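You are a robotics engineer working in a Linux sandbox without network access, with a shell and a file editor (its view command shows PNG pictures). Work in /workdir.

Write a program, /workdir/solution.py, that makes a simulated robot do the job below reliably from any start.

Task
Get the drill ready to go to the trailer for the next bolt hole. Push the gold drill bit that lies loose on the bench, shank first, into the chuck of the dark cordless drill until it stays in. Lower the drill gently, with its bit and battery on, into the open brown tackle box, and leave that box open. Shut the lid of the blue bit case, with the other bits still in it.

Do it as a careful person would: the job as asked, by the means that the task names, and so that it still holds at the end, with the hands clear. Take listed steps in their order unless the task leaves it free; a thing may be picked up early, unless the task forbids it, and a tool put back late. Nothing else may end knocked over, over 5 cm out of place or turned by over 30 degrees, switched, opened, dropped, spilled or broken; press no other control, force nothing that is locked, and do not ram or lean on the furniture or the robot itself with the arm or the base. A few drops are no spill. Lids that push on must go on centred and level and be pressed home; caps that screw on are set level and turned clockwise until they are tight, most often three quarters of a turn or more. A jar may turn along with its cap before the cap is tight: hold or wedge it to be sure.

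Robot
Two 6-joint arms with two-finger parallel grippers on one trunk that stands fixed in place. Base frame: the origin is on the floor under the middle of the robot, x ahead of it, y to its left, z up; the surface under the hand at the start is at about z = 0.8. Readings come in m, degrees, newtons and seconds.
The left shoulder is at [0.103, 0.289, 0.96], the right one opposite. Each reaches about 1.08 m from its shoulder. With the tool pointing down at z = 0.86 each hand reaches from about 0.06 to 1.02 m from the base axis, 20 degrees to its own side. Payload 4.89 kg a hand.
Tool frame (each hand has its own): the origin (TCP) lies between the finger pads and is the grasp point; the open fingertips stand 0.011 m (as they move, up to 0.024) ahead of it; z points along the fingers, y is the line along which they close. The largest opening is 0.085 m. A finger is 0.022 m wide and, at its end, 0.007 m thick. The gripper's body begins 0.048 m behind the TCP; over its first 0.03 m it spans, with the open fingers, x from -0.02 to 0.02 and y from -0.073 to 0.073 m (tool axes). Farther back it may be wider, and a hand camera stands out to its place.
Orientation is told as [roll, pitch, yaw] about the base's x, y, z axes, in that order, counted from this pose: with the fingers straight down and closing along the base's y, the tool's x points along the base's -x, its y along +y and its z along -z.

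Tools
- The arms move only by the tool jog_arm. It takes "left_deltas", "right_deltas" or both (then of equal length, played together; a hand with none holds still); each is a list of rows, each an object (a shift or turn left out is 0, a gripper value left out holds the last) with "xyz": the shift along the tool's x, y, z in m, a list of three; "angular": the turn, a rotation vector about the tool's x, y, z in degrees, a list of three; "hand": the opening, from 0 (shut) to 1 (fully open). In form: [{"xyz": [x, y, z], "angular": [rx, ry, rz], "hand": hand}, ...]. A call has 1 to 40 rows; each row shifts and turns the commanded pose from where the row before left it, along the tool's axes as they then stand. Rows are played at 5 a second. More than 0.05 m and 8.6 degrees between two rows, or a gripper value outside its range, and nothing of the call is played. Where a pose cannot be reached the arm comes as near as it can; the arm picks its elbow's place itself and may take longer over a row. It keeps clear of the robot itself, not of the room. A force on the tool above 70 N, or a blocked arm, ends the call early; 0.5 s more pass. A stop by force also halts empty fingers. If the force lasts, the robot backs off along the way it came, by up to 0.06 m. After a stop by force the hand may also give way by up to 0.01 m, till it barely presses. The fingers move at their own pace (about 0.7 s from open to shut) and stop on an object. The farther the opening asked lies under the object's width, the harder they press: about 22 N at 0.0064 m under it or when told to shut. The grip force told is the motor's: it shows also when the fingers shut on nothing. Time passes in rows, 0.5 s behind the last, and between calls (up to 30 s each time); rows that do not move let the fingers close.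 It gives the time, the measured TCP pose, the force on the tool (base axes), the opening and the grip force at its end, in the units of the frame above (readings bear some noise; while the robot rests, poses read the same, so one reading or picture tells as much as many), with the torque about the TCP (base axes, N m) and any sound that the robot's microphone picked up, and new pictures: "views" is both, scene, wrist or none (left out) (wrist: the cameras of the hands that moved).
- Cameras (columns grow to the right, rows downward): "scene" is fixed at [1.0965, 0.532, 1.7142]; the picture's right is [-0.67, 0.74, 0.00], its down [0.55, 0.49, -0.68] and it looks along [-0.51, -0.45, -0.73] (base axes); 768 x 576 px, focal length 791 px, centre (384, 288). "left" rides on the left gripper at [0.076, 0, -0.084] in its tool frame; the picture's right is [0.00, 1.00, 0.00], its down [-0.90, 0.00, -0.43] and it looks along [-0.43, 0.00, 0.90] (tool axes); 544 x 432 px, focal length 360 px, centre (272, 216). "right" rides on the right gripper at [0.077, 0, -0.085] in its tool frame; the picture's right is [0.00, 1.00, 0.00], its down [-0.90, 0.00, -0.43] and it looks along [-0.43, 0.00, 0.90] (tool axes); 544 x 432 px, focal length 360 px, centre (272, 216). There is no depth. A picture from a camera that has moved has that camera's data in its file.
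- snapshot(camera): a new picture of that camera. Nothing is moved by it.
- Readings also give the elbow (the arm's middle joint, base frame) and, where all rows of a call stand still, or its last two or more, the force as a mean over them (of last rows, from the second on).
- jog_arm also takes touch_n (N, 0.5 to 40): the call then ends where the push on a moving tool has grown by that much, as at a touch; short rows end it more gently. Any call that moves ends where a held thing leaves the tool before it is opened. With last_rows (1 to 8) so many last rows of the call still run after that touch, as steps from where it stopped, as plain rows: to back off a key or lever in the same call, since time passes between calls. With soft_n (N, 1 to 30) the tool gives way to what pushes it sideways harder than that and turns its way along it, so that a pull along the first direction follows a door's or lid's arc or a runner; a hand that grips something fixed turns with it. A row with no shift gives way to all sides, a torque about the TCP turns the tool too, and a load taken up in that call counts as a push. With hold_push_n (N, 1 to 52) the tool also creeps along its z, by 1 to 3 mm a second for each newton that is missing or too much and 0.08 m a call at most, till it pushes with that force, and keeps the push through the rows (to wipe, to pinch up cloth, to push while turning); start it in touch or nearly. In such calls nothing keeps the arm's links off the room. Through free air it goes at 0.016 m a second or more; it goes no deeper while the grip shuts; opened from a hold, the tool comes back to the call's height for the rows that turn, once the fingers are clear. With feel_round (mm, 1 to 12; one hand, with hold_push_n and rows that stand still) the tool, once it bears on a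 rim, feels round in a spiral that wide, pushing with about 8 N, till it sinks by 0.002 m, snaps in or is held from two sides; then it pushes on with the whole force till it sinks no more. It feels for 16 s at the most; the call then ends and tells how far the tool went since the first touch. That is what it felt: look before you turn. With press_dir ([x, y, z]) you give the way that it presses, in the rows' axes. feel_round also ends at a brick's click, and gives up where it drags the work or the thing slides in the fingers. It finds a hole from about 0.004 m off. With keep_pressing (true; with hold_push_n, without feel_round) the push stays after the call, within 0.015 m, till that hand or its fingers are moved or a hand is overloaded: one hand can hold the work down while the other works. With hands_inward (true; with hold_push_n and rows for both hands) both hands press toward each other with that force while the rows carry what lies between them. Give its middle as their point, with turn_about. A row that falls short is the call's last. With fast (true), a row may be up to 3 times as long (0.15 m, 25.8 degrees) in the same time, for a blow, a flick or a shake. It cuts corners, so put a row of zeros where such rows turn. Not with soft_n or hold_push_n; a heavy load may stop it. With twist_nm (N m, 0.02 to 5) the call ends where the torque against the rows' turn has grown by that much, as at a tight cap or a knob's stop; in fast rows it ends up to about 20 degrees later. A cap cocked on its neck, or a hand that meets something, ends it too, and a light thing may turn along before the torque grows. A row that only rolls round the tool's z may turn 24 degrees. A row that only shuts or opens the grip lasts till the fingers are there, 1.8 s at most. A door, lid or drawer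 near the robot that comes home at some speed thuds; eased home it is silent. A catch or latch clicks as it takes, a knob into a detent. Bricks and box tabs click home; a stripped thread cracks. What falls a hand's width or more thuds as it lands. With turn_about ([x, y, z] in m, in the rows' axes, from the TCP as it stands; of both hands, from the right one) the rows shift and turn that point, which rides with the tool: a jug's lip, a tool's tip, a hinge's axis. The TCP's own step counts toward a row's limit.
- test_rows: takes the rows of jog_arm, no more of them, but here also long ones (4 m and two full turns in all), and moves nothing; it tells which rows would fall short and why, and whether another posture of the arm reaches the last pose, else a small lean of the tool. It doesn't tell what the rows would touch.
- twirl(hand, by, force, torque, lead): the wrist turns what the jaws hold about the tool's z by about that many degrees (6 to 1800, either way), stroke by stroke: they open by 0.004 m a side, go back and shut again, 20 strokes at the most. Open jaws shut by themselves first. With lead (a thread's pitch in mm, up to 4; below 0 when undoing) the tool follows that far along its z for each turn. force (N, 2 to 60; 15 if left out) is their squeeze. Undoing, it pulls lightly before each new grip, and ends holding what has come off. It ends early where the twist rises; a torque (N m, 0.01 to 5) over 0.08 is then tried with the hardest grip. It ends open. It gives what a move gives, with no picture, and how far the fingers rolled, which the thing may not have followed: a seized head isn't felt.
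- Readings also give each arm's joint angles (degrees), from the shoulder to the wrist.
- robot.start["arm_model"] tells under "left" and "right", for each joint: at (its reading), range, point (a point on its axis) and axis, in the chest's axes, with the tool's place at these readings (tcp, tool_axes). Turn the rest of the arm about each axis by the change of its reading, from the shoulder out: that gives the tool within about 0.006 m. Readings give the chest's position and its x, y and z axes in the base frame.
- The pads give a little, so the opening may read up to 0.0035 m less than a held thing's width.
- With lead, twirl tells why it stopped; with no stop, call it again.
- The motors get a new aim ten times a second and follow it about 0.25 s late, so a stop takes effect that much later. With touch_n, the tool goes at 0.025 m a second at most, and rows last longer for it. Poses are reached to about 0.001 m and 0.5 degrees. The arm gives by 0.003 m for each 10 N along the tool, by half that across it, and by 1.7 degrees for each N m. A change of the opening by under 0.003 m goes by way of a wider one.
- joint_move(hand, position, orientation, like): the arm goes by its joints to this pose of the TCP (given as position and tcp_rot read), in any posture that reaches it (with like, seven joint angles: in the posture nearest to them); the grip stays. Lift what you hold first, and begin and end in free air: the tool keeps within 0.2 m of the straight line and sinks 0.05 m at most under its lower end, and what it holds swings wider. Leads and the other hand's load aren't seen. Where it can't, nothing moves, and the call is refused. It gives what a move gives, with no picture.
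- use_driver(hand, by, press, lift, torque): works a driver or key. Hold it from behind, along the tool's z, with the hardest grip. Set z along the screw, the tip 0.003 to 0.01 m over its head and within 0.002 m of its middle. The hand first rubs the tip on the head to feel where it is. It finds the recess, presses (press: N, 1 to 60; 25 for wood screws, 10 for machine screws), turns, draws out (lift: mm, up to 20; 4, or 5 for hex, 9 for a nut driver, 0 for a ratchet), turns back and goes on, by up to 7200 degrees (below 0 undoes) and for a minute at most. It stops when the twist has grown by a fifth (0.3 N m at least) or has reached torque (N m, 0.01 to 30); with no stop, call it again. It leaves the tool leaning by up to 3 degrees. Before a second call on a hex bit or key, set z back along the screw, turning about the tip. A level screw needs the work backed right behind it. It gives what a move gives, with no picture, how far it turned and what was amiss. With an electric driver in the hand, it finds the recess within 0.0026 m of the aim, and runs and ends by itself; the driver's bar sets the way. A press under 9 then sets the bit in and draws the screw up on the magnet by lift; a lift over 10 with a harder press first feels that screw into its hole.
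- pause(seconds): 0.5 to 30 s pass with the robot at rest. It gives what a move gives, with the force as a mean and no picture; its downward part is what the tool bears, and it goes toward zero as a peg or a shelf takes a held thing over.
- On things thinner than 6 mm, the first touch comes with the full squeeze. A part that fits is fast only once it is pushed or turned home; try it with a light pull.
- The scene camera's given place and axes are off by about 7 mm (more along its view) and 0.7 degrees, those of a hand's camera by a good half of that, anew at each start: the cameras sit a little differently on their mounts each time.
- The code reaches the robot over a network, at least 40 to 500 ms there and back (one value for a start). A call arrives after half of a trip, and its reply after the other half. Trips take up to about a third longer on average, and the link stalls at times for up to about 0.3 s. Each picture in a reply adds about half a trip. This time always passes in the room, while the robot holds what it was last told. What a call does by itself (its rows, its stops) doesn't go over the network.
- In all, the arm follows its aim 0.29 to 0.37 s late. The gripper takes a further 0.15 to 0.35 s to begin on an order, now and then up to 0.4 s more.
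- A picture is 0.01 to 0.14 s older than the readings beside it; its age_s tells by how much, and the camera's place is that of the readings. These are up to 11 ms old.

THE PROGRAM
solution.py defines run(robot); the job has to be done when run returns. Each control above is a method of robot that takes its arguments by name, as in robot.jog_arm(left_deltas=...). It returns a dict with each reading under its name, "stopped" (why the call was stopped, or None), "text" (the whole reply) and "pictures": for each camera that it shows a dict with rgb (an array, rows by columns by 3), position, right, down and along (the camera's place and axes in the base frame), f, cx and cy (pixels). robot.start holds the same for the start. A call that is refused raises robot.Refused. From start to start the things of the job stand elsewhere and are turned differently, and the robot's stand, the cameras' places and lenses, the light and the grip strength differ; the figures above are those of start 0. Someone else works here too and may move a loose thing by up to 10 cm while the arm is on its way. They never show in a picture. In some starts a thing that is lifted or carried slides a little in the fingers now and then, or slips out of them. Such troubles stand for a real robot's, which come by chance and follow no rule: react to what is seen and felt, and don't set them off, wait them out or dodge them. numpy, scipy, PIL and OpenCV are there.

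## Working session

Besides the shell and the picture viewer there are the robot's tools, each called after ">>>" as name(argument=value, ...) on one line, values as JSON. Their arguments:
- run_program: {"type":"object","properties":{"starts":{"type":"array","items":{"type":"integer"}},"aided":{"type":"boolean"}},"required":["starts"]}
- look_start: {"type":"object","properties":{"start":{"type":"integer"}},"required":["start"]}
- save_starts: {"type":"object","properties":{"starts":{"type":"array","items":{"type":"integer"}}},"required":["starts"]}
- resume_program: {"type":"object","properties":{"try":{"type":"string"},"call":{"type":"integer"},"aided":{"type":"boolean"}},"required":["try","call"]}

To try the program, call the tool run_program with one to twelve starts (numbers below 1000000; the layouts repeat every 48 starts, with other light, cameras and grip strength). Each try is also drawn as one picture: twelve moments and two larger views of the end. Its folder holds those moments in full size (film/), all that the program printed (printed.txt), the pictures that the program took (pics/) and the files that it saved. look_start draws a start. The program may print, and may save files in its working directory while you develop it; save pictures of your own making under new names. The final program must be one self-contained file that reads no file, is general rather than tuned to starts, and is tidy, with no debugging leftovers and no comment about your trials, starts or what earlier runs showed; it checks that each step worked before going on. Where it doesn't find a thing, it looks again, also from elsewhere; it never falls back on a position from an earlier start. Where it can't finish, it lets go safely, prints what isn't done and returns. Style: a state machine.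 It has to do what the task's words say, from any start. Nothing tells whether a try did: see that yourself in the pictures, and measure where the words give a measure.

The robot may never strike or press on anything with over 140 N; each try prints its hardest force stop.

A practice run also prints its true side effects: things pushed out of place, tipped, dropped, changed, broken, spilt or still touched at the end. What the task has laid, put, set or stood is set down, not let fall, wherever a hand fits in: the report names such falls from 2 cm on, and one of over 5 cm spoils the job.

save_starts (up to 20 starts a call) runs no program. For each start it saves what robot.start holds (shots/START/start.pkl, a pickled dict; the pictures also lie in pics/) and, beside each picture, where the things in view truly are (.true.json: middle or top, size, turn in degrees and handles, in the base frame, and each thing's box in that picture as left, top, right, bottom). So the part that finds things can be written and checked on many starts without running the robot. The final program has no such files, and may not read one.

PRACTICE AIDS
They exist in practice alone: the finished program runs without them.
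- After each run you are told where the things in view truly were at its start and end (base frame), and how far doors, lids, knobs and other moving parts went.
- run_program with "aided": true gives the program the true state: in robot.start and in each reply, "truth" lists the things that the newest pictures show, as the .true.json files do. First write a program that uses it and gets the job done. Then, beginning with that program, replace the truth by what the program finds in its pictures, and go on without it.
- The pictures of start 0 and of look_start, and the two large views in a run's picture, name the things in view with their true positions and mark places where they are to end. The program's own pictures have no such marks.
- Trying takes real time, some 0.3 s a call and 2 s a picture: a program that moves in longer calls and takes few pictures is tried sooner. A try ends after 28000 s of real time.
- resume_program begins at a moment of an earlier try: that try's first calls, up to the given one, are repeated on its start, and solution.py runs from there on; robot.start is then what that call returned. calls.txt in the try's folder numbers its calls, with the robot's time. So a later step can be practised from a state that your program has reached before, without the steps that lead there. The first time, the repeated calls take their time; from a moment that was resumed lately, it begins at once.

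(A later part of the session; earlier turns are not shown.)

```bash
cd /workdir && cat src/a_geometry.py src/b_arm.py src/c_things.py
```

```text
"""Gets the cordless drill ready: pushes the loose bit into its chuck, lowers the drill into the open
tackle box and shuts the bit case.

All things are found in the hand cameras' pictures, by fitting their shapes to colours and edges.
The job itself is the state machine `Job` at the end of this file:

    survey, decide --> pick_bit, present_bit, insert_bit, press_bit, (press_tip,) try_bit --> survey
                   --> take_drill, carry_drill, set_drill_down --> survey
                   --> shut_case --> survey
                   --> finish

The drill's three states also serve to move it on the bench where its chuck, its handle or the bit
cannot be got at. A state whose check fails raises `Setback`, which leads through `recover` to a new survey.
"""

import functools
import itertools
from dataclasses import dataclass, replace

import cv2
import numpy as np
from scipy.ndimage import binary_dilation, map_coordinates
from scipy.optimize import least_squares
from scipy.spatial import ConvexHull
from scipy.spatial.transform import Rotation

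# ======================================================================================
# Geometry: poses are 4 x 4 matrices, lengths are in metres and angles in degrees.
# ======================================================================================

EX, EY, EZ = np.eye(3)
HANDS = ("left", "right")


def unit(v):
    v = np.asarray(v, float)
    return v / np.maximum(np.linalg.norm(v, axis=-1, keepdims=True), 1e-12)


def pose(position=(0, 0, 0), rotation=np.eye(3)):
    position, rotation = np.asarray(position, float), np.asarray(rotation, float)
    out = np.zeros(np.broadcast_shapes(position.shape[:-1], rotation.shape[:-2]) + (4, 4))
    out[..., :3, :3], out[..., :3, 3], out[..., 3, 3] = rotation, position, 1
    return out


def turn(axis, degrees, about=(0, 0, 0)):
    """The pose that turns space about an axis through a point."""
    vector = unit(axis) * np.radians(np.asarray(degrees, float))[..., None]
    rotation = Rotation.from_rotvec(vector.reshape(-1, 3)).as_matrix()
    rotation = rotation.reshape(vector.shape + (3,))
    return pose(about - rotation @ np.asarray(about, float), rotation)


def aimed(position, z, x):
    """The pose at a position whose z is given and whose x comes nearest to the given x."""
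    z = unit(z)
    x = unit(x - z * np.sum(x * z, axis=-1, keepdims=True))
    return pose(position, np.stack(np.broadcast_arrays(x, np.cross(z, x), z), axis=-1))


def placed(place):
    """The pose of an (x, y, yaw) on the floor plan."""
    place = np.asarray(place, float)
    return pose(place * (1, 1, 0), turn(EZ, place[..., 2])[..., :3, :3])


def nudge(values):
    """The pose of a shift followed by a rotation vector."""
    return pose(values[:3], Rotation.from_rotvec(values[3:], degrees=True).as_matrix())


def inverse(poses):
    back = np.swapaxes(poses[..., :3, :3], -1, -2)
    return pose(-(back @ poses[..., :3, 3:])[..., 0], back)


def apply(poses, points):
    points = np.asarray(points, float)
    if points.ndim == 1:
        return poses[..., :3, :3] @ points + poses[..., :3, 3]
    return points @ np.swapaxes(poses[..., :3, :3], -1, -2) + poses[..., None, :3, 3]


def turn_between(a, b):
    """The rotation vector that leads from pose a to pose b, in the axes of a."""
    return Rotation.from_matrix(a[:3, :3].T @ b[:3, :3]).as_rotvec(degrees=True)


def gap(a, b):
    """The distance and the angle between two poses."""
    return np.linalg.norm(a[:3, 3] - b[:3, 3]), np.linalg.norm(turn_between(a, b))


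def line(a, b, step=0.01, angle=3.0):
    """Even steps from pose a (left out) to pose b."""
    distance, degrees = gap(a, b)
    count = max(1, int(np.ceil(max(distance / step, degrees / angle) - 1e-6)))
    share = np.arange(1, count + 1)[:, None] / count
    turns = Rotation.from_rotvec(share * turn_between(a, b), degrees=True).as_matrix()
    return pose(a[:3, 3] + share * (b[:3, 3] - a[:3, 3]), a[:3, :3] @ turns)


def beads(a, b, radius, count):
    """A row of spheres (x, y, z, radius) from a to b."""
    return np.column_stack([np.linspace(a, b, count), np.full(count, radius)])


def carried(spheres, frame):
    return np.column_stack([apply(frame, spheres[:, :3]), spheres[:, 3]])


def block(low, high, frame=np.eye(4), rounding=0.0):
    """A cuboid between two corners in a frame, as (pose of its middle, half sizes, rounding)."""
    low, high = np.asarray(low, float), np.asarray(high, float)
    return frame @ pose((low + high) / 2), np.abs(high - low) / 2, rounding


def rod(a, b, radius):
    """The capsule round the line from a to b, as a rounded cuboid."""
    along = np.subtract(b, a)
    return block(np.full(3, -radius), radius + np.linalg.norm(along) * EZ,
                 aimed(a, along, np.array([0.31, 0.53, 0.79])), radius)


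def moved(blocks, frame):
    return [(frame @ middle, half, rounding) for middle, half, rounding in blocks]


def grown(blocks, by):
    return [(middle, half + by, rounding + by) for middle, half, rounding in blocks]


# ======================================================================================
# The arms: kinematics, and the spheres that stand for their links and hands.
# ======================================================================================

SHOULDER = {"left": np.array([0.06, 0.42, 0.96]), "right": np.array([0.06, -0.42, 0.96])}
INWARD = {"left": -1.0, "right": 1.0}
UPPER_ARM, FOREARM, WRIST_ASIDE, WRIST_AHEAD, WRIST_TO_TCP = 0.425, 0.392, 0.134, 0.1, 0.2421
# The joints' ranges; the wrist's swing toward its own forearm ends sooner than the other way.
JOINT_LOW = {"left": np.array([-160, -88, 10, -60, 35, -172.0]),
             "right": np.array([-160, -88, 10, -60, 14, -172.0])}
JOINT_HIGH = {"left": np.array([160, 108, 156, 220, 166, 172.0]),
              "right": np.array([160, 108, 156, 220, 145, 172.0])}
TOOL_DOWN = np.diag([-1.0, 1.0, -1.0])
FULL_OPENING = 0.085
PAD_HALF_WIDTH = 0.011
CAMERA_MOUNT = aimed((0.0769, 0, -0.08465), (-0.4297, 0, 0.9030), EY)
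ARM_MARGIN, HAND_MARGIN = 0.008, 0.003
# For each link: the two points of `forward` that it joins, its radius and its number of spheres.
LINKS = ((0, 1, 0.056, 8), (1, 2, 0.062, 4), (3, 4, 0.041, 14), (5, 6, 0.043, 6),
         (7, 8, 0.043, 4), (9, 10, 0.042, 5))
LINK_RADII = np.concatenate([np.full(count, radius) for _, _, radius, count in LINKS])


def fingertip(opening):
    """How far the fingertips stand ahead of the TCP at an opening."""
    return 0.0244 - 0.0134 * (opening / FULL_OPENING) ** 2.6


def forward(hand, joints):
    """The tool's poses and the middles of the link spheres for rows of joint angles."""
    heading, lift, elbow, pitch, swing, roll = np.radians(joints).T[..., None]
    out = np.cos(heading) * EX + np.sin(heading) * EY
    left = np.cross(EZ, out)
    inward = INWARD[hand] * left
    upper = SHOULDER[hand] + UPPER_ARM * (np.sin(lift) * out + np.cos(lift) * EZ)
    fore = upper + FOREARM * (np.sin(lift + elbow) * out + np.cos(lift + elbow) * EZ)
    dip = lift + elbow - pitch
    ahead = np.cos(dip) * out - np.sin(dip) * EZ
    bend = fore + WRIST_ASIDE * inward
    wrist = bend + WRIST_AHEAD * ahead
    z = np.sin(swing) * np.cross(left, ahead) + np.cos(swing) * left
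    x = -np.cos(roll) * ahead - np.sin(roll) * np.cross(ahead, z)
    ends = (SHOULDER[hand] + 0.138 * inward, upper + 0.138 * inward, upper, upper + 0.007 * inward,
            fore + 0.007 * inward, fore - 0.015 * inward, bend, bend - 0.015 * ahead, wrist,
            wrist - 0.02 * z, wrist + 0.085 * z)
    links = [np.linspace(ends[a], ends[b], count, axis=1) for a, b, _, count in LINKS]
    return aimed(wrist + WRIST_TO_TCP * z, z, x), np.concatenate(links, axis=1)


def wrist_reach(joints):
    """How far out the wrist stands; where this is small, the arm cannot follow the tool sideways."""
    lift, elbow, pitch = np.radians(joints).T[1:4]
    return UPPER_ARM * np.sin(lift) + FOREARM * np.sin(lift + elbow) + WRIST_AHEAD * np.cos(lift + elbow - pitch)


def joints_for(hand, tools):
    """Joint angles for rows of tool poses; NaN where a pose is out of reach."""
    x, z = tools[:, :3, 0], tools[:, :3, 2]
    wrist = tools[:, :3, 3] - WRIST_TO_TCP * z - SHOULDER[hand]
    with np.errstate(invalid="ignore"):
        reach = np.sqrt(wrist[:, 0] ** 2 + wrist[:, 1] ** 2 - WRIST_ASIDE ** 2)
        heading = np.arctan2(wrist[:, 1], wrist[:, 0]) - np.arctan2(INWARD[hand] * WRIST_ASIDE, reach)
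        out = np.cos(heading)[:, None] * EX + np.sin(heading)[:, None] * EY
        dip = np.arctan2(-np.sum(z * out, 1), -z[:, 2])
        swing = np.arccos(np.sum(z * np.cross(EZ, out), 1))
        far, high = reach - WRIST_AHEAD * np.cos(dip), wrist[:, 2] + WRIST_AHEAD * np.sin(dip)
        elbow = np.arccos((far ** 2 + high ** 2 - UPPER_ARM ** 2 - FOREARM ** 2)
                          / (2 * UPPER_ARM * FOREARM))
    lift = np.arctan2(far, high) - np.arctan2(FOREARM * np.sin(elbow), UPPER_ARM + FOREARM * np.cos(elbow))
    ahead = np.cos(dip)[:, None] * out - np.sin(dip)[:, None] * EZ
    roll = np.arctan2(-np.sum(x * np.cross(ahead, z), 1), -np.sum(x * ahead, 1))
    return np.degrees(np.column_stack([heading, lift, elbow, lift + elbow - dip, swing, roll]))


def hand_spheres(opening):
    """The gripper and its camera as spheres in the tool frame, margins included."""
    tip, half = fingertip(opening), opening / 2
    body = [beads((0, 0, -0.160), (0, 0, -0.128), 0.040, 2),
            beads((0, -0.020, -0.068), (0, 0.020, -0.068), 0.020, 3),
            beads((0, -0.028, -0.094), (0, 0.028, -0.094), 0.020, 3),
            beads((0.026, 0, -0.112), (0.054, 0, -0.116), 0.013, 2),
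            [(0.084, 0, -0.098, 0.021)]]
    fingers = []
    for side in (-1, 1):
        body.append(beads((-0.043, side * 0.009, -0.091), (-0.043, side * 0.009, -0.109), 0.013, 2))
        body.append(beads((0, side * (half + 0.020), tip - 0.053),
                          (0, side * (0.050 + 0.2 * half), -0.061 - 0.5 * half), 0.017, 3))
        for x in (-0.007, 0, 0.007):
            fingers.append([(x, side * (half + 0.004), tip - 0.004, 0.004)])
        for x in (-0.0055, 0.0055):
            fingers.append(beads((x, side * (half + 0.0065), tip - 0.012),
                                 (x, side * (half + 0.008), tip - 0.036), 0.0065, 3))
    return np.vstack([np.vstack(body) + (0, 0, 0, HAND_MARGIN), *fingers])


# ======================================================================================
# The things of the job: their sizes and shapes, each in its own frame. Blocks stand for them
# in planning; hulls (the corners of convex parts) stand for them in pictures.
# ======================================================================================

BENCH_Z = 0.8


def slab(low, high, rounding=0.0, frame=np.eye(4)):
    """The hull of a cuboid whose edges along z are rounded."""
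    angles = np.radians(np.add.outer([0, 90, 180, 270], [0, 45, 90] if rounding else [45])).ravel()
    around = np.column_stack([np.cos(angles), np.sin(angles)])
    quarter = np.repeat([(1, 1), (0, 1), (0, 0), (1, 0)], len(around) // 4, axis=0)
    rim = np.where(quarter, np.subtract(high[:2], rounding), np.add(low[:2], rounding)) + rounding * around
    return apply(frame, [(x, y, z) for z in (low[2], high[2]) for x, y in rim])


def spindle(*stations, y=0.0):
    """The hull of a round body along z, from its (z, radius) stations."""
    return np.array([(radius * np.cos(a), y + radius * np.sin(a), z)
                     for z, radius in stations for a in np.arange(12) * np.pi / 6])


def prism(half_width, *outline):
    """The hull of an outline in (y, z), drawn out to both sides along x."""
    return np.array([(x, y, z) for x in (-half_width, half_width) for y, z in outline])


# The bench's frame lies at the inner foot of its backboard's free end; x runs along that board.
# Its blocks are the top, the backboard and the steel post.
BENCH_TOP = slab((0.0, -0.80, BENCH_Z), (1.3, 0.0, BENCH_Z))
BOARD_HULLS = [slab((0, 0, BENCH_Z), (1.3, 0.025, BENCH_Z + 0.15))]
BENCH_BLOCKS = [block((-0.3, -1.2, 0.6), (2, 0.3, BENCH_Z)),
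                block((-0.005, -0.005, 0.6), (2, 0.03, BENCH_Z + 0.155)),
                block((0.70, -0.40, BENCH_Z), (0.88, -0.26, BENCH_Z + 0.28))]

# The box's frame lies under its middle; x points to its hinge.
BOX_X, BOX_Y, BOX_WALL, BOX_FLOOR, BOX_RIM = 0.130, 0.150, 0.004, BENCH_Z + 0.004, BENCH_Z + 0.19
BOX_LID = pose((0.127, 0, BOX_RIM + 0.015)) @ turn(EY, 98)
BOX_HULLS = [slab((-0.129, -0.149, BENCH_Z), (0.129, 0.149, BOX_RIM), 0.018),
             slab((-0.260, -0.147, -0.012), (0.0, 0.147, -0.002), 0.008, BOX_LID)]
BOX_BLOCKS = [block((-BOX_X, -BOX_Y, BENCH_Z), (BOX_WALL - BOX_X, BOX_Y, BOX_RIM)),
              block((BOX_X - BOX_WALL, -BOX_Y, BENCH_Z), (BOX_X + 0.005, BOX_Y, BOX_RIM + 0.015)),
              block((-BOX_X, -BOX_Y, BENCH_Z), (BOX_X, BOX_WALL - BOX_Y, BOX_RIM)),
              block((-BOX_X, BOX_Y - BOX_WALL, BENCH_Z), (BOX_X, BOX_Y, BOX_RIM)),
              block((-0.282, -BOX_Y, -0.016), (0.004, BOX_Y, 0.004), BOX_LID),
              block((-0.145, -0.072, 0.0), (-0.112, 0.072, 0.048), BOX_LID)]

# The case's frame lies under the middle of its hinge; x points to its front.
CASE_HINGE, CASE_DEPTH, CASE_HALF = np.array([0, 0, BENCH_Z + 0.02]), 0.143, 0.085


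def case_lid(angle):
    return pose(CASE_HINGE) @ turn(EY, -angle)


def case_hulls(angle):
    return [slab((0.003, -CASE_HALF, BENCH_Z), (CASE_DEPTH, CASE_HALF, BENCH_Z + 0.02), 0.014),
            slab((0.003, -CASE_HALF, 0.0), (CASE_DEPTH, CASE_HALF, 0.005), 0.010, case_lid(angle))]


def case_blocks(angle):
    return [block((-0.005, -0.088, BENCH_Z), (0.17, 0.088, BENCH_Z + 0.025)),
            block((0.0, -0.088, -0.004), (0.160, 0.088, 0.010), case_lid(angle))]


# The drill's frame lies in the chuck's mouth: z points out of the chuck, y away from the battery.
DRILL_HULLS = [
    spindle((0.0, 0.012), (-0.010, 0.017)),
    spindle((-0.010, 0.018), (-0.018, 0.020), (-0.053, 0.020)),
    spindle((-0.053, 0.023), (-0.080, 0.026)),
    spindle((-0.080, 0.027), (-0.100, 0.029), (-0.170, 0.028), (-0.181, 0.020), y=0.001),
    slab((-0.017, -0.137, 0.020), (0.017, -0.091, 0.135), 0.016, turn(EX, 90)),
    prism(0.008, (-0.065, -0.090), (-0.065, -0.072), (-0.030, -0.066), (-0.030, -0.090)),
    prism(0.031, (-0.154, -0.124), (-0.154, -0.024), (-0.143, -0.027), (-0.135, -0.065), (-0.135, -0.124)),
    prism(0.037, (-0.205, -0.116), (-0.205, 0.001), (-0.180, 0.001), (-0.154, -0.027), (-0.154, -0.116))]
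DRILL_BLOCKS = [
    block((-0.016, -0.016, -0.030), (0.016, 0.016, 0.0), rounding=0.008),
    block((-0.021, -0.021, -0.075), (0.021, 0.021, -0.008), rounding=0.015),
    block((-0.027, -0.027, -0.100), (0.027, 0.027, -0.052), rounding=0.015),
    block((-0.029, -0.030, -0.182), (0.029, 0.036, -0.080), rounding=0.015),
    block((-0.014, -0.040, -0.090), (0.014, -0.025, -0.058)),
    block((-0.031, -0.037, -0.106), (0.031, -0.027, -0.092)),
    block((-0.008, -0.066, -0.090), (0.008, -0.040, -0.070)),
    block((-0.031, -0.154, -0.125), (0.031, -0.131, -0.055)),
    block((-0.031, -0.154, -0.055), (0.031, -0.138, -0.024)),
    block((-0.037, -0.205, -0.116), (0.037, -0.154, -0.027)),
    block((-0.037, -0.205, -0.030), (0.037, -0.180, 0.001)),
    block((-0.037, -0.037, -0.020), (0.037, 0.0, 0.002), pose((0, -0.155, -0.026)) @ turn(EX, -45))]
DRILL_HANDLE = block((-0.0215, -0.140, -0.138), (0.0215, -0.020, -0.072), rounding=0.010)
DRILL_SPHERES = np.vstack(
    [beads((0, 0, -0.016), (0, 0, -0.060), 0.021, 3), beads((0, 0.002, -0.085), (0, 0.002, -0.157), 0.031, 5),
     beads((0, -0.045, -0.114), (0, -0.130, -0.114), 0.024, 4)]
    + [beads((x, *a), (x, *b), 0.012, count) for x in (-0.029, 0.029) for a, b, count in
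       (((-0.197, -0.108), (-0.197, -0.007), 8), ((-0.182, -0.007), (-0.146, -0.034), 3),
        ((-0.172, -0.108), (-0.144, -0.116), 2))])
# The ways in which the drill can lie: on its back with the chuck up, on either side, or on its battery.
ON_BACK, UPRIGHT = 0, 3
DRILL_RESTS = [pose((0, 0, BENCH_Z + 0.176)) @ turn(EX, 18.9),
               *[pose((0, 0, BENCH_Z + 0.028)) @ turn(EY, side * 90) @ turn(EZ, -side * 3.3) for side in (-1, 1)],
               pose((0, 0, BENCH_Z + 0.205)) @ turn(EX, 90)]

# The bit's frame lies in the end of its shank; z points to its tip.
BIT_LENGTH, BIT_RADIUS, CHUCK_DEPTH = 0.116, 0.0045, 0.022
BIT_HULL = spindle((0, BIT_RADIUS), (BIT_LENGTH - 0.003, BIT_RADIUS), (BIT_LENGTH, 0.001))
BIT_BLOCK = rod((0, 0, 0), BIT_LENGTH * EZ, BIT_RADIUS)
BIT_SPHERES = beads(0.004 * EZ, (BIT_LENGTH - 0.004) * EZ, BIT_RADIUS + 0.002, 10)
SEATED = pose((0, 0, -CHUCK_DEPTH))
# The loose bit lies on the bench, or in the box if it has fallen there.
BIT_RESTS = [pose((-BIT_LENGTH / 2, 0, floor + BIT_RADIUS)) @ turn(EY, 90) for floor in (BENCH_Z, BOX_FLOOR)]
```

```bash
cd /workdir && cat src/d_plan.py src/e_driver.py
```

```text
# ======================================================================================
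# Planning: clearance among cuboids, and paths through joint space.
# ======================================================================================

STAND = [block((-0.13, -0.56, 0.70), (0.17, 0.56, 0.80)), block((-0.13, -0.04, 0.8), (-0.05, 0.04, 2.0))]
JOINT_SWEEP = np.array([1.0, 1.0, 0.8, 0.5, 0.4, 0.2])


def arm_blocks(hand, tool):
    """An arm at rest as cuboids; the last of them holds its fingers."""
    links = forward(hand, joints_for(hand, tool[None]))[1][0]
    ends = np.cumsum([0] + [count for *_, count in LINKS])
    blocks = [rod(links[a], links[b - 1], LINK_RADII[a]) for a, b in zip(ends[:-1], ends[1:])]
    return blocks + [block((-0.056, -0.045, -0.16), (0.04, 0.045, -0.075), tool),
                     block((0.04, -0.025, -0.13), (0.107, 0.025, -0.075), tool),
                     block((-0.021, -0.075, -0.11), (0.021, 0.075, -0.048), tool),
                     block((-0.021, -0.075, -0.048), (0.021, 0.075, 0.025), tool)]


def sphere_gaps(middles, radii, blocks):
    """For each row of spheres, the least gap to each cuboid that is anywhere near."""
    low, high = middles.min(axis=(0, 1)), middles.max(axis=(0, 1))
    middles, gaps = middles.astype(np.float32), [np.ones(len(middles))]
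    for frame, half, rounding in blocks:
        axes = frame[:3, :3]
        if np.all(np.abs(((low + high) / 2 - frame[:3, 3]) @ axes) < half + (high - low) / 2 @ np.abs(axes) + 0.11):
            over = np.abs((middles - frame[:3, 3].astype(np.float32)) @ axes.astype(np.float32))
            over -= (half - rounding).astype(np.float32)
            inside = np.minimum(np.maximum(np.maximum(over[..., 0], over[..., 1]), over[..., 2]), 0)
            np.maximum(over, 0, out=over)
            distance = np.sqrt(np.einsum("...i,...i", over, over)) + inside
            gaps.append((distance - radii).min(axis=1) - rounding)
    return np.column_stack(gaps)


class Space:
    """One arm among obstacles. `load` is what it holds, as spheres in the tool frame;
    `touched` are obstacles that the fingers and the load, but nothing else, may meet;
    `mishaps` are tool poses where something went wrong, and count as tight places, then as closed ones."""

    def __init__(self, hand, blocks, opening, load=(), touched=(), mishaps=()):
        self.hand, self.blocks, self.touched = hand, list(blocks) + STAND, list(touched)
        self.low, self.high = JOINT_LOW[hand], JOINT_HIGH[hand]
        self.mishaps = joints_for(hand, np.reshape(mishaps, (-1, 4, 4)))
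        self.spheres = hand_spheres(opening)
        self.bulky = np.nonzero(self.spheres[:, 2] < -0.03)[0]
        self.outer = np.arange(0, len(self.spheres), 5)
        self.load = np.arange(len(self.spheres), len(self.spheres) + len(load))
        self.spheres = np.vstack([self.spheres, *load])

    def gaps(self, joints):
        """For rows of joint angles: the gaps beyond the margins to the obstacles, to the arm itself
        and to the joints' limits; -1 where out of range."""
        slack = np.column_stack([0.0015 * np.minimum(joints - self.low, self.high - joints),
                                 0.5 * (wrist_reach(joints) - 0.06)])
        valid = np.all(slack >= 0, axis=1)
        if not valid.any():
            return np.full((len(joints), 1), -1.0)
        tools, links = forward(self.hand, joints[valid])
        spots, radii = apply(tools, self.spheres[:, :3]), self.spheres[:, 3]
        pairs = ((self.outer, slice(0, 24, 2), 0.020), (self.load, slice(0, 35, 2), 0.003))
        own = [(np.linalg.norm(spots[:, part, None] - links[:, None, reach], axis=-1)
                - radii[part, None] - LINK_RADII[reach]).min(axis=(1, 2), initial=1) - margin
               for part, reach, margin in pairs]
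        repeats = np.all(np.abs(joints[valid, None] - self.mishaps) * JOINT_SWEEP < 6, axis=2).sum(axis=1)
        gaps = np.column_stack([sphere_gaps(links[:, 3:], LINK_RADII[3:] + ARM_MARGIN, self.blocks + self.touched),
                                sphere_gaps(spots, radii, self.blocks),
                                sphere_gaps(spots[:, self.bulky], radii[self.bulky], self.touched),
                                *own, slack[valid], 0.08 * 0.25 ** repeats - 0.002])
        out = np.full((len(joints), gaps.shape[1]), -1.0)
        out[valid] = gaps
        return out

    def room(self, joints):
        return np.concatenate([self.gaps(joints[k:k + 400]).min(axis=1) for k in range(0, len(joints), 400)] or [[]])

    def room_at(self, tools):
        """The clearance at tool poses, in an array of any shape."""
        return self.room(joints_for(self.hand, tools.reshape(-1, 4, 4))).reshape(tools.shape[:-2])

    def escape(self, start, way, distance):
        """Tool poses that lead from a pose along a direction, swerving and tilting to keep some
        room, and the least room that they leave; they end early where none is left."""
        aside = np.vstack([np.zeros(3), *[k * aimed(EZ, way, np.array([1, 0.1, 0]))[:3, :2].T for k in (1, -1)]])
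        shifts = pose(0.01 * unit(way) + 0.004 * aside)[:, None]
        tilts = np.array([np.eye(4)] + [turn(axis, k) for axis in np.eye(3) for k in (1.8, -1.8)])
        effort = np.add.outer(np.arange(5) > 0, 1.5 * (np.arange(7) > 0)).ravel() * 4e-6
        track, least = [start], float(self.room_at(start))
        while len(track) <= distance / 0.01 and least >= 0:
            options = (shifts @ track[-1] @ tilts).reshape(-1, 4, 4)
            gaps = self.gaps(joints_for(self.hand, options))
            best = np.argmin((np.maximum(0.018 - gaps, 0) ** 2 + np.maximum(0.004 - gaps, 0) * 0.05).sum(axis=1) + effort)
            track.append(options[best])
            least = min(least, gaps[best].min())
        return np.array(track), least

    def path(self, start, goal, rooms=(0.03, 0.01, 0.0), allowed=None):
        """Tool poses that lead from one pose to another with the first of some clearances that can be had,
        or None. `allowed` tells for tool poses whether they may be passed."""
        ends = joints_for(self.hand, np.array([start, goal]))
        ends[0] = np.clip(ends[0], self.low, self.high)
        at_ends = self.room(ends)
        if np.isnan(ends).any() or at_ends[1] < 0:
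            return None
        for room in rooms:
            def free(a, b):
                joints = self.between(a, b)
                away = np.abs((joints[:, None] - ends) * JOINT_SWEEP).max(axis=2)
                clear = self.room(joints) >= np.minimum(room, (at_ends - 0.002 + 0.0012 * away).min(axis=1))
                return clear if allowed is None else clear & allowed(forward(self.hand, joints)[0])
            corners = self.search(ends, free)
            if corners is not None:
                joints = np.vstack([self.between(a, b) for a, b in zip(corners[:-1], corners[1:])])
                return forward(self.hand, joints)[0]
        return None

    @staticmethod
    def between(a, b):
        count = int(np.abs((b - a) * JOINT_SWEEP).max() / 1.0) + 1
        return np.linspace(a, b, count + 1)[1:]

    def search(self, ends, free):
        """Grows a tree from either end until they join, then cuts the corners."""
        if free(*ends).all():
            return ends
        random = np.random.default_rng(0)
        low = np.maximum(self.low, ends.min(axis=0) - (30, 45, 35, 35, 35, 40))
        high = np.minimum(self.high, ends.max(axis=0) + (30, 10, 30, 35, 35, 40))
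        trees = [[[ends[0]]], [[ends[1]]]]

        def grow(tree, target):
            branch = min(tree, key=lambda b: np.abs((b[-1] - target) * JOINT_SWEEP).sum())
            clear = free(branch[-1], target)
            reached = len(clear) if clear.all() else int(np.argmin(clear)) - 2
            if reached > 0:
                tree.append(branch + [self.between(branch[-1], target)[reached - 1]])
            return reached > 0, clear.all()

        for attempt in range(300):
            one, other = trees[attempt % 2], trees[1 - attempt % 2]
            if grow(one, random.uniform(low, high))[0] and grow(other, one[-1][-1])[1]:
                corners = trees[0][-1] + trees[1][-1][-2::-1]
                break
        else:
            return None
        for _ in range(40):
            if len(corners) > 2:
                i, j = np.sort(random.choice(len(corners) - 1, 2, replace=False))
                a, b = (corners[k] + random.uniform() * (corners[k + 1] - corners[k]) for k in (i, j))
                if free(a, b).all():
                    corners = corners[:i + 1] + [a, b] + corners[j + 1:]
        return corners


# ======================================================================================
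# The robot's controls, in terms of poses.
# ======================================================================================

TOUCHED = "force on the tool changed"


class Setback(Exception):
    """A step did not work out; the state machine looks again and decides anew."""


def pieces(start, poses, length, degrees):
    """Poses split into stretches of about a length or a turn."""
    steps = [max(np.divide(gap(a, b), (length, degrees))) for a, b in zip([start, *poses], poses)]
    shares = np.cumsum(steps) * np.ceil(sum(steps)) / (sum(steps) + 1e-6)
    return np.split(np.asarray(poses), 1 + np.nonzero(np.diff(shares.astype(int)))[0])


class Driver:
    """Moves the arms along poses and keeps the newest readings. `drift` corrects a hand's readings
    by what its last picture told of its pose."""

    def __init__(self, robot):
        self.robot, self.reading = robot, robot.start
        self.drift = {hand: np.eye(4) for hand in HANDS}

    def tool_as_read(self, hand):
        angles = Rotation.from_euler("xyz", self.reading[hand + "_tcp_rot"], degrees=True)
        return pose(self.reading[hand + "_position"], angles.as_matrix() @ TOOL_DOWN)

    def tool(self, hand):
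        return self.drift[hand] @ self.tool_as_read(hand)

    def opening(self, hand):
        return self.reading[hand + "_gripper_width"]

    def force(self, hand):
        """The mean force on the tool at rest."""
        self.reading = self.robot.pause(seconds=0.8)
        return np.array(self.reading[hand + "_mean force"])

    def jog(self, hand, rows, **options):
        """Plays rows; gives the reason for a stop, or None."""
        for first in range(0, len(rows), 40):
            self.reading = self.robot.jog_arm(**{hand + "_deltas": rows[first:first + 40]}, **options)
            if self.reading["stopped"]:
                return self.reading["stopped"]
        return None

    def follow(self, hand, poses, step=0.04, angle=7.5, **options):
        """Leads the tool through poses, easing in and out; gives the reason for a stop, or None."""
        track = [self.tool(hand)]
        for goal in poses:
            track.extend(line(track[-1], goal, step / 8, angle / 8))
        rows_to = np.cumsum([0] + [max(np.divide(gap(a, b), (step, angle))) for a, b in zip(track, track[1:])])
        marks, here = [], 0.0
        while here < rows_to[-1] - 1e-6:
            here += min(1.0, 0.35 + 0.5 * here, 0.25 + 0.4 * (rows_to[-1] - here))
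            marks.append(min(np.searchsorted(rows_to, here - 1e-6), len(track) - 1))
        rows = []
        for a, b in zip([0] + marks, marks):
            rows.append({"xyz": apply(inverse(track[a]), track[b][:3, 3]).tolist(),
                         "angular": turn_between(track[a], track[b]).tolist()})
        return self.jog(hand, rows + [{}], **options)

    def lead(self, hand, poses, length=0.25, **options):
        """Follows poses piece by piece, so that errors do not add up. A stop is a setback, but a touch
        only if it is felt twice: a load that shifts in the fingers gives a jolt as well."""
        track = np.vstack([line(a, b) for a, b in zip([self.tool(hand), *poses], poses)])
        for piece in pieces(self.tool(hand), track, length, 250 * length):
            stop = self.follow(hand, piece, **options)
            if stop and TOUCHED in stop:
                stop = self.follow(hand, self.rest_of(hand, piece), **options)
            if stop or np.any(np.greater(gap(self.tool(hand), piece[-1]), (0.015, 5))):
                raise Setback(stop or f"the {hand} hand fell short")

    def rest_of(self, hand, track):
        """The part of a track that still lies ahead of a hand."""
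        nearest = np.argmin([np.dot(gap(self.tool(hand), step), (1, 0.002)) for step in track])
        return track[min(nearest + 1, len(track) - 1):]

    def glide(self, hand, poses, touch_n=5):
        """Follows poses slowly through a tight place; a touch is a setback."""
        self.lead(hand, poses, 0.06, step=0.005, angle=1.5, touch_n=touch_n)

    def settle(self, hand, goal, within=0.0007):
        """Takes out what a move has left of the way to its goal."""
        for _ in range(3):
            if np.any(np.greater(gap(self.tool(hand), goal), (within, 600 * within))):
                self.glide(hand, [goal])

    def inch(self, hand, shift):
        """A small step in the base's axes; gives the mean force after it."""
        stop = self.jog(hand, [{"xyz": (shift @ self.tool(hand)[:3, :3]).tolist()}] + [{}] * 4)
        if stop:
            raise Setback(stop)
        return np.array(self.reading[hand + "_mean force"])

    def grip(self, hand, *openings):
        self.jog(hand, [{"hand": float(np.clip(opening / FULL_OPENING, 0, 1))} for opening in openings] + [{}])
```

```bash
cd /workdir && cat src/h_tasks.py
```

```text
# ======================================================================================
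# Grasps and places: the ways to do each step, and which of them has the most room.
# ======================================================================================

BIT_OPENING, STAND_OFF, ARMS_APART = 0.026, 0.045, 0.025
MOVE_COST = 9.0
HANDLE_MIDDLE = np.array([0, -0.109, -0.114])


def other_hand(hand):
    return HANDS[hand == "left"]


def hand_over(hand, x, y, z, yaw, pitch):
    """A tool pose for the left hand, or its mirror image for the right hand."""
    side = -INWARD[hand]
    return pose((x, side * y, z)) @ turn(EZ, side * yaw) @ turn(EY, -pitch) @ pose(rotation=TOOL_DOWN)


PARKED = {hand: hand_over(hand, 0.30, 0.44, 1.38, -42, 18) for hand in HANDS}


def raised(poses, heights, way=EZ):
    """Poses shifted by each of several distances, along a new last axis."""
    return pose(np.multiply.outer(heights, way)) @ poses[..., None, :, :]


def shortage(room):
    """The cost of having little room."""
    return np.where(room < 0, np.inf, 6 * np.maximum(1 - room / 0.008, 0) + 2 * np.maximum(1 - room / 0.025, 0))


def least(options):
    """The cheapest of (cost, result) pairs; the result is None if none has a finite cost."""
    return min([(np.inf, None), *options], key=lambda pair: pair[0])


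def cheapest(costs, check, tries=12):
    """Puts options, cheapest first, to a check that gives a further cost and a result; it tries more
    of them while none has passed. Gives the least total cost and its result."""
    best = (np.inf, None)
    for count, flat in enumerate(np.argsort(costs, axis=None)[:5 * tries]):
        index = np.unravel_index(flat, costs.shape)
        if costs[index] < best[0] - 3.5 and (count < tries or np.isinf(best[0])):
            more, result = check(*index)
            best = least([best, (costs[index] + more, result)])
    return best


def bit_grasps(bit):
    """Tool poses that pinch the lying bit, and a cost for each."""
    grasps, costs = [], []
    for (side, far), (tilt, askew), (along, off) in itertools.product(
            ((1, 0), (-1, 5)), ((0, 0), (8, 0.5), (-8, 1)), ((0.056, 0), (0.046, 0.5), (0.068, 1), (0.082, 4))):
        spot = apply(bit, along * EZ) + (0.001 - BIT_RADIUS + PAD_HALF_WIDTH * np.sin(np.radians(abs(tilt)))) * EZ
        grasps.append(aimed(spot, -EZ, -side * bit[:3, 2]) @ turn(EY, side * tilt) @ pose(-fingertip(0.009) * EZ))
        costs.append(far + askew + off)
    return np.array(grasps), np.array(costs)


@dataclass(frozen=True)
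class Grip:
    """A hold on the drill's handle: the tool's pose and the way by which it leaves, in the drill's frame;
    how far that way goes; the handle's width there, and the fingers' opening before they shut."""

    tool: np.ndarray
    way: np.ndarray
    reach: float
    width: float
    opening: float


def handle_grip(around, lean, facing, short, veer, *sizes):
    """The grip that comes down the z of a frame in the handle, leaning and stopping short of its origin."""
    tool = around @ turn(EX, -lean) @ aimed((0, 0, 0), -EZ, -facing * EY) @ pose(-short * EZ)
    return Grip(tool, (around @ turn(EX, -veer))[:3, 2], *sizes)


FRONT_GRIP = handle_grip(pose(HANDLE_MIDDLE), 14.5, 1, 0.016, 3, 0.13, 0.044, 0.062)
GRIPS = [FRONT_GRIP] + [handle_grip(pose((0, -0.104, -0.105)) @ turn(EX, -3.6) @ turn(EY, roll),
                                    lean, facing, 0.0, lean, 0.09, 0.067, FULL_OPENING)
                        for roll in (-90, 90) for facing in (-1, 1) for lean in (8, 18)]


@dataclass(frozen=True)
class Hold:
    """How a hand gets to the drill and takes it from a place, or leaves it there: the tool's tracks
    away from that place, empty and loaded."""

    hand: str
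    grip: Grip
    drill: Thing
    empty: np.ndarray
    loaded: np.ndarray


def box_places(box, roll, pitch):
    """Places of the drill on its back in the box, by yaw and shift; its poses as it touches down there
    with a tilt from which it rights itself; and the gaps that it leaves to the walls."""
    points = np.vstack(DRILL_HULLS + [spindle((BIT_LENGTH - CHUCK_DEPTH, BIT_RADIUS))])
    lying = DRILL_RESTS[ON_BACK]
    pivot = apply(lying, HANDLE_MIDDLE) * (1, 1, 0) + BENCH_Z * EZ
    tilted = turn(EY, roll, pivot) @ turn(EX, pitch, pivot) @ lying
    tilted = pose((BOX_FLOOR - apply(tilted, points)[:, 2].min()) * EZ) @ tilted
    yaws = np.arange(0, 360, 8)
    spread = apply(turn(EZ, yaws), np.vstack([apply(lying, points), apply(tilted, points)]))[..., :2]
    low, high = spread.min(axis=1)[:, None], spread.max(axis=1)[:, None]
    shifts = np.array(list(itertools.product(np.arange(-5, 6) * 0.011, np.arange(-2, 3) * 0.012)))
    gaps = ((BOX_X - BOX_WALL, BOX_Y - BOX_WALL) - (high - low) / 2 - np.abs(shifts)).min(axis=2)
    spots = (shifts - (low + high) / 2) @ box.frame[:2, :2].T + box.frame[:2, 3]
    places = np.dstack([spots, np.broadcast_to(box.place[2] + yaws[:, None], gaps.shape)])
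    return places, placed(places) @ tilted, gaps


def lid_tracks(case):
    """Tracks of the shut fingers that come down behind the case's lid and push it shut, and a cost for each.
    The fingertips lead, keep to one spot of the lid and avoid its tab, so that its edge does not catch on them."""
    tip, tracks, costs = fingertip(0), [], []
    arc = apply(case_lid(np.linspace(case.place[3], 0, 17)), (0.12, 0, 0.005)) - PAD_HALF_WIDTH * EX
    behind = apply(case_lid(case.place[3]), (0.16, 0, 0.03))[0] - PAD_HALF_WIDTH
    start = np.array([min(behind, arc[0][0]), 0, arc[0][2]]) + 0.015 * EZ * (case.place[3] < 85)
    spots = np.array([start + 0.08 * EZ, start + 0.04 * EZ, start, *arc])
    for (aside, off), (lean, askew), (lead, blunt), facing in itertools.product(
            ((0.052, 0), (-0.052, 0), (0, 3)), ((0, 0), (20, 1), (-20, 1)), ((26, 0), (13, 2), (0, 5)), (1, -1)):
        higher = 0.00015 * abs(lean) + PAD_HALF_WIDTH * np.sin(np.radians(lead))
        tools = aimed(spots + (0, aside, higher), -(turn(EX, lean) @ turn(EY, -lead))[:3, 2], facing * EX)
        tracks.append(case.frame @ tools @ pose(-tip * EZ))
        costs.append(off + askew + blunt)
    return np.array(tracks), np.array(costs)


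@dataclass(frozen=True)
class Scene:
    """The things as last seen. `bit` is None while no loose bit is seen;
    `fitted` tells whether it stands in the chuck; `mishaps` lists hands and where they came to grief."""

    wood: Thing
    box: Thing
    case: Thing
    drill: Thing
    bit: Thing = None
    fitted: bool = False
    mishaps: tuple = ()

    def drill_blocks(self, drill):
        return drill.blocks + moved([BIT_BLOCK] * self.fitted, drill.frame @ SEATED)

    def drill_spheres(self, frame=np.eye(4)):
        return carried(np.vstack([DRILL_SPHERES] + [carried(BIT_SPHERES, SEATED)] * self.fitted), frame)

    def space(self, hand, opening, other=None, skip=(), extra=(), low=False, touched=(), load=()):
        """The room for one arm, with the other one parked or at a given pose. With `low`, the fingers
        and the load may meet the bench top."""
        partner = other_hand(hand)
        top, *blocks = self.wood.blocks + self.box.blocks + list(extra)
        blocks += grown(arm_blocks(partner, PARKED[partner] if other is None else other), ARMS_APART)
        blocks += [] if "case" in skip else self.case.blocks
        blocks += [] if "drill" in skip else self.drill_blocks(self.drill)
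        return Space(hand, blocks + [top] * (not low), opening, load, [top] * low + list(touched),
                     [tool for whose, tool in self.mishaps if whose == hand])

    def over_bench(self, points):
        """How far, as seen from above, points lie from the bench's end and from the backboard, box and case."""
        below = points * (1, 1, 0) + (BENCH_Z + 0.01) * EZ
        gaps = sphere_gaps(below[:, None], 0.0, self.wood.blocks[1:] + self.box.blocks + self.case.blocks)
        return np.minimum(gaps.min(axis=1), apply(inverse(self.wood.frame), points)[:, 0])

    def best_insertion(self, hand, held, start):
        """The cost and the tool pose that holds the bit's end in the chuck's mouth, coming from a pose."""
        tools = self.drill.frame @ turn(EZ, np.arange(0, 360, 10)) @ inverse(held)
        track = raised(tools, [-CHUCK_DEPTH - 0.004, 0, STAND_OFF], self.drill.frame[:3, 2])
        track = np.concatenate([track, track[:, :1] @ pose(-0.045 * EZ)], axis=1)
        travel = np.abs(joints_for(hand, tools) - joints_for(hand, start[None])).max(axis=1)
        costs = shortage(self.space(hand, BIT_OPENING).room_at(track).min(axis=1)) + np.nan_to_num(travel / 90) ** 2
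        return costs.min(), tools[costs.argmin()]

    def best_bit_grasp(self):
        """The cost, and the hand and its track up from the lying bit, such that it can be put into the chuck."""
        if self.bit is None:
            return np.inf, None
        grasps, own = bit_grasps(self.bit.frame)
        spaces = [self.space(hand, BIT_OPENING, low=True) for hand in HANDS]

        def check(h, k):
            cost, _ = self.best_insertion(HANDS[h], inverse(grasps[k]) @ self.bit.frame, grasps[k])
            track, room = spaces[h].escape(grasps[k] @ pose(-0.02 * EZ), EZ, 0.06 * np.isfinite(cost))
            return cost + shortage(room) / 2, (HANDS[h], np.array([grasps[k], *track]))

        return cheapest(own + np.array([shortage(space.room_at(grasps)) for space in spaces]), check, tries=30)

    def best_bit_place(self, hand, held):
        """The track up from a free place on the bench where a hand can lay the bit down; None if there is none."""
        grid = list(itertools.product(np.arange(0.08, 0.4, 0.04), np.arange(-0.5, -0.05, 0.04), range(0, 360, 30)))
        tracks = raised(self.wood.frame @ placed(grid) @ BIT_RESTS[0] @ inverse(held), np.arange(5) * 0.025)
        room = self.space(hand, BIT_OPENING, low=True, load=carried(BIT_SPHERES, held)).room_at(tracks).min(axis=1)
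        costs = shortage(room - 0.01) + 4 * np.linalg.norm(tracks[:, 0, :2, 3] - self.drill.frame[:2, 3], axis=1)
        costs[self.in_box(tracks[:, 0], (0, 0, 0))] = np.inf
        return tracks[costs.argmin()] if np.isfinite(costs.min()) else None

    def handling_costs(self, hand, grip, frames):
        """Rough costs of holding the drill at poses."""
        nose = self.drill_spheres(inverse(grip.tool))[[0, -2, -1] if self.fitted else [0]]
        space = self.space(hand, grip.opening, skip=["drill"], low=True, load=nose)
        afar = joints_for(hand, frames @ pose(grip.reach * grip.way) @ grip.tool)
        return shortage(np.where(np.isnan(afar).any(axis=1), -1, space.room_at(frames @ grip.tool)))

    def hold(self, hand, grip, drill, frame=None):
        """The cost and the tracks of taking or leaving the drill; `frame` is its pose in the hand there."""
        tool, inside = (drill.frame if frame is None else frame) @ grip.tool, self.in_box(drill.frame)
        slim = grown(self.drill_blocks(drill), -0.009 if frame is None else -0.014)
        empty, room = self.space(hand, grip.opening, skip=["drill"], extra=slim, low=True).escape(
            tool, drill.frame[:3, :3] @ grip.way, grip.reach + 0.07 * inside)
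        load = self.drill_spheres(inverse(grip.tool)) - (0, 0, 0, 0.014 * (drill is self.drill))
        loaded, more = self.space(hand, grip.width, skip=["drill"], low=True, load=load).escape(
            tool, EZ, 0.21 if inside else 0.06)
        return shortage(min(room, more)), Hold(hand, grip, drill, empty, loaded)

    def in_box(self, frames, point=HANDLE_MIDDLE):
        """Whether a point of a thing, as a rule the drill's handle, is in the box at poses."""
        return np.all(np.abs(apply(inverse(self.box.frame) @ frames, point)[..., :2]) < (BOX_X, BOX_Y), axis=-1)

    def best_stowing(self, hand, grip=FRONT_GRIP):
        """The cost and the hold of leaving the drill in the box."""
        costs, options = [], []
        for roll, pitch in itertools.product((0, 7, -7, 13, -13, 18, -18), (0, 4, -4, 8, -8)):
            places, frames, gaps = box_places(self.box, roll, pitch)
            tilt = (roll / 6) ** 2 + (pitch / 3) ** 2
            cost = np.where(gaps > 0.008, tilt + np.maximum(0.024 - gaps, 0) * 300, np.inf)
            tried = cost < min(costs, default=np.inf) + 6
            cost[tried] += self.handling_costs(hand, grip, frames[tried])
            cost[~tried] = np.inf
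            for yaw, shift in enumerate(cost.argmin(axis=1)):
                costs.append(cost[yaw, shift])
                options.append((Thing("drill", tuple(places[yaw, shift])), frames[yaw, shift]))
        return cheapest(np.array(costs), lambda k: self.hold(hand, grip, *options[k]))

    def bench_places(self, rest):
        """Free places for the drill on the near part of the bench, and a cost for each. A loose bit
        that is not seen is taken to lie under the drill."""
        grid = list(itertools.product(np.arange(0.05, 0.42, 0.045), np.arange(-0.52, -0.05, 0.045), range(0, 360, 20)))
        frames = self.wood.frame @ placed(grid) @ pose(-apply(DRILL_RESTS[rest], HANDLE_MIDDLE) * (1, 1, 0))
        own = self.drill_spheres()
        spheres = apply(frames @ DRILL_RESTS[rest], own[:, :3])
        along = apply(inverse(self.wood.frame), spheres[:, spheres[0, :, 2] < BENCH_Z + 0.05])[..., 0]
        others = self.wood.blocks[1:] + self.case.blocks + self.box.blocks
        if not self.fitted:
            others += grown(self.drill.blocks, 0.02) if self.bit is None else grown(self.bit.blocks, 0.01)
        room = sphere_gaps(spheres, own[:, 3], others).min(axis=1) - 0.01
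        on_bench = (along.min(axis=1) > 0.025) & (along.max(axis=1) < 0.45)
        free = (room > 0) & on_bench & ~self.in_box(frames @ DRILL_RESTS[rest])
        yaws = np.degrees(np.arctan2(frames[:, 1, 0], frames[:, 0, 0]))
        drills = [Thing("drill", tuple(place), rest) for place in np.column_stack([frames[:, :2, 3], yaws])[free]]
        return drills, 3 * np.maximum(1 - room[free] / 0.05, 0)

    def takes(self):
        """For each hand and grip with which the drill can be taken where it lies, the cost and the hold."""
        takes = [self.hold(hand, grip, self.drill) for hand in HANDS for grip in GRIPS]
        return [(cost, hold) for cost, hold in takes if np.isfinite(cost)]

    def best_restaging(self, takes, stowing):
        """The cost of moving the drill on the bench and doing the rest from there, and the two holds of
        that move. A drill that lies on its side is first stood upright, from where it can be laid on its back."""
        rest = ON_BACK if self.drill.rest in (ON_BACK, UPRIGHT) else UPRIGHT
        takes = [(cost, take) for cost, take in takes if rest == UPRIGHT or take.grip is FRONT_GRIP]
        drills, crowded = self.bench_places(rest)
        if not drills or not takes:
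            return np.inf, None
        frames = np.array([drill.frame for drill in drills])
        later = replace(self, fitted=self.fitted or rest == ON_BACK)
        onward = np.array([later.handling_costs(hand, FRONT_GRIP, frames) + (stowing[hand][0] if rest == ON_BACK else 0)
                           for hand in HANDS])
        usable = np.isfinite(onward).any(axis=0)
        costs = np.full((len(takes), len(drills)), np.inf)
        for row, (cost, take) in zip(costs, takes):
            row[usable] = MOVE_COST + cost + self.handling_costs(take.hand, take.grip, frames[usable])

        def check(k, place):
            take, drill = takes[k][1], drills[place]
            cost, leave = self.hold(take.hand, take.grip, drill)
            if np.isfinite(cost):
                cost += later.hold(HANDS[onward[:, place].argmin()], FRONT_GRIP, drill)[0] / 2
            if np.isfinite(cost) and rest == ON_BACK and self.bit is not None:
                cost += replace(self, drill=drill).best_bit_grasp()[0]
            return cost, (take, leave)

        return cheapest(costs + crowded + onward.min(axis=0), check)

    def stowings(self):
        """For each hand, the cost and the hold of leaving the fitted drill in the box."""
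        return {hand: replace(self, fitted=True).best_stowing(hand) for hand in HANDS}

    def best_leaving(self, take, bench_only):
        """The hold of leaving the drill that is already in the hand: in the box, else on the bench."""
        stowing = self.stowings()
        ready = self.fitted and self.drill.rest == ON_BACK and not bench_only
        return least([stowing[take.hand]] * ready + [(50, self.hold(take.hand, take.grip, self.drill)[1])]
                     + [(cost, move[1]) for cost, move in [self.best_restaging([(0, take)], stowing)] if move])[1]

    def best_move(self):
        """The two holds of the drill's next move, or None if the bit should be fitted first or nothing can be done."""
        fitted, stowing = replace(self, fitted=True), self.stowings()
        best = (np.inf, None)
        if self.drill.rest == ON_BACK:
            best = least([(cost + stowing[take.hand][0], (take, stowing[take.hand][1]))
                          for cost, take in fitted.takes()])
            if not self.fitted:
                best = (best[0] + self.best_bit_grasp()[0], None)
        if best[0] > MOVE_COST + least(stowing.values())[0] + 6:
            best = least([best, self.best_restaging(self.takes(), stowing)])
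        return best[1]
```

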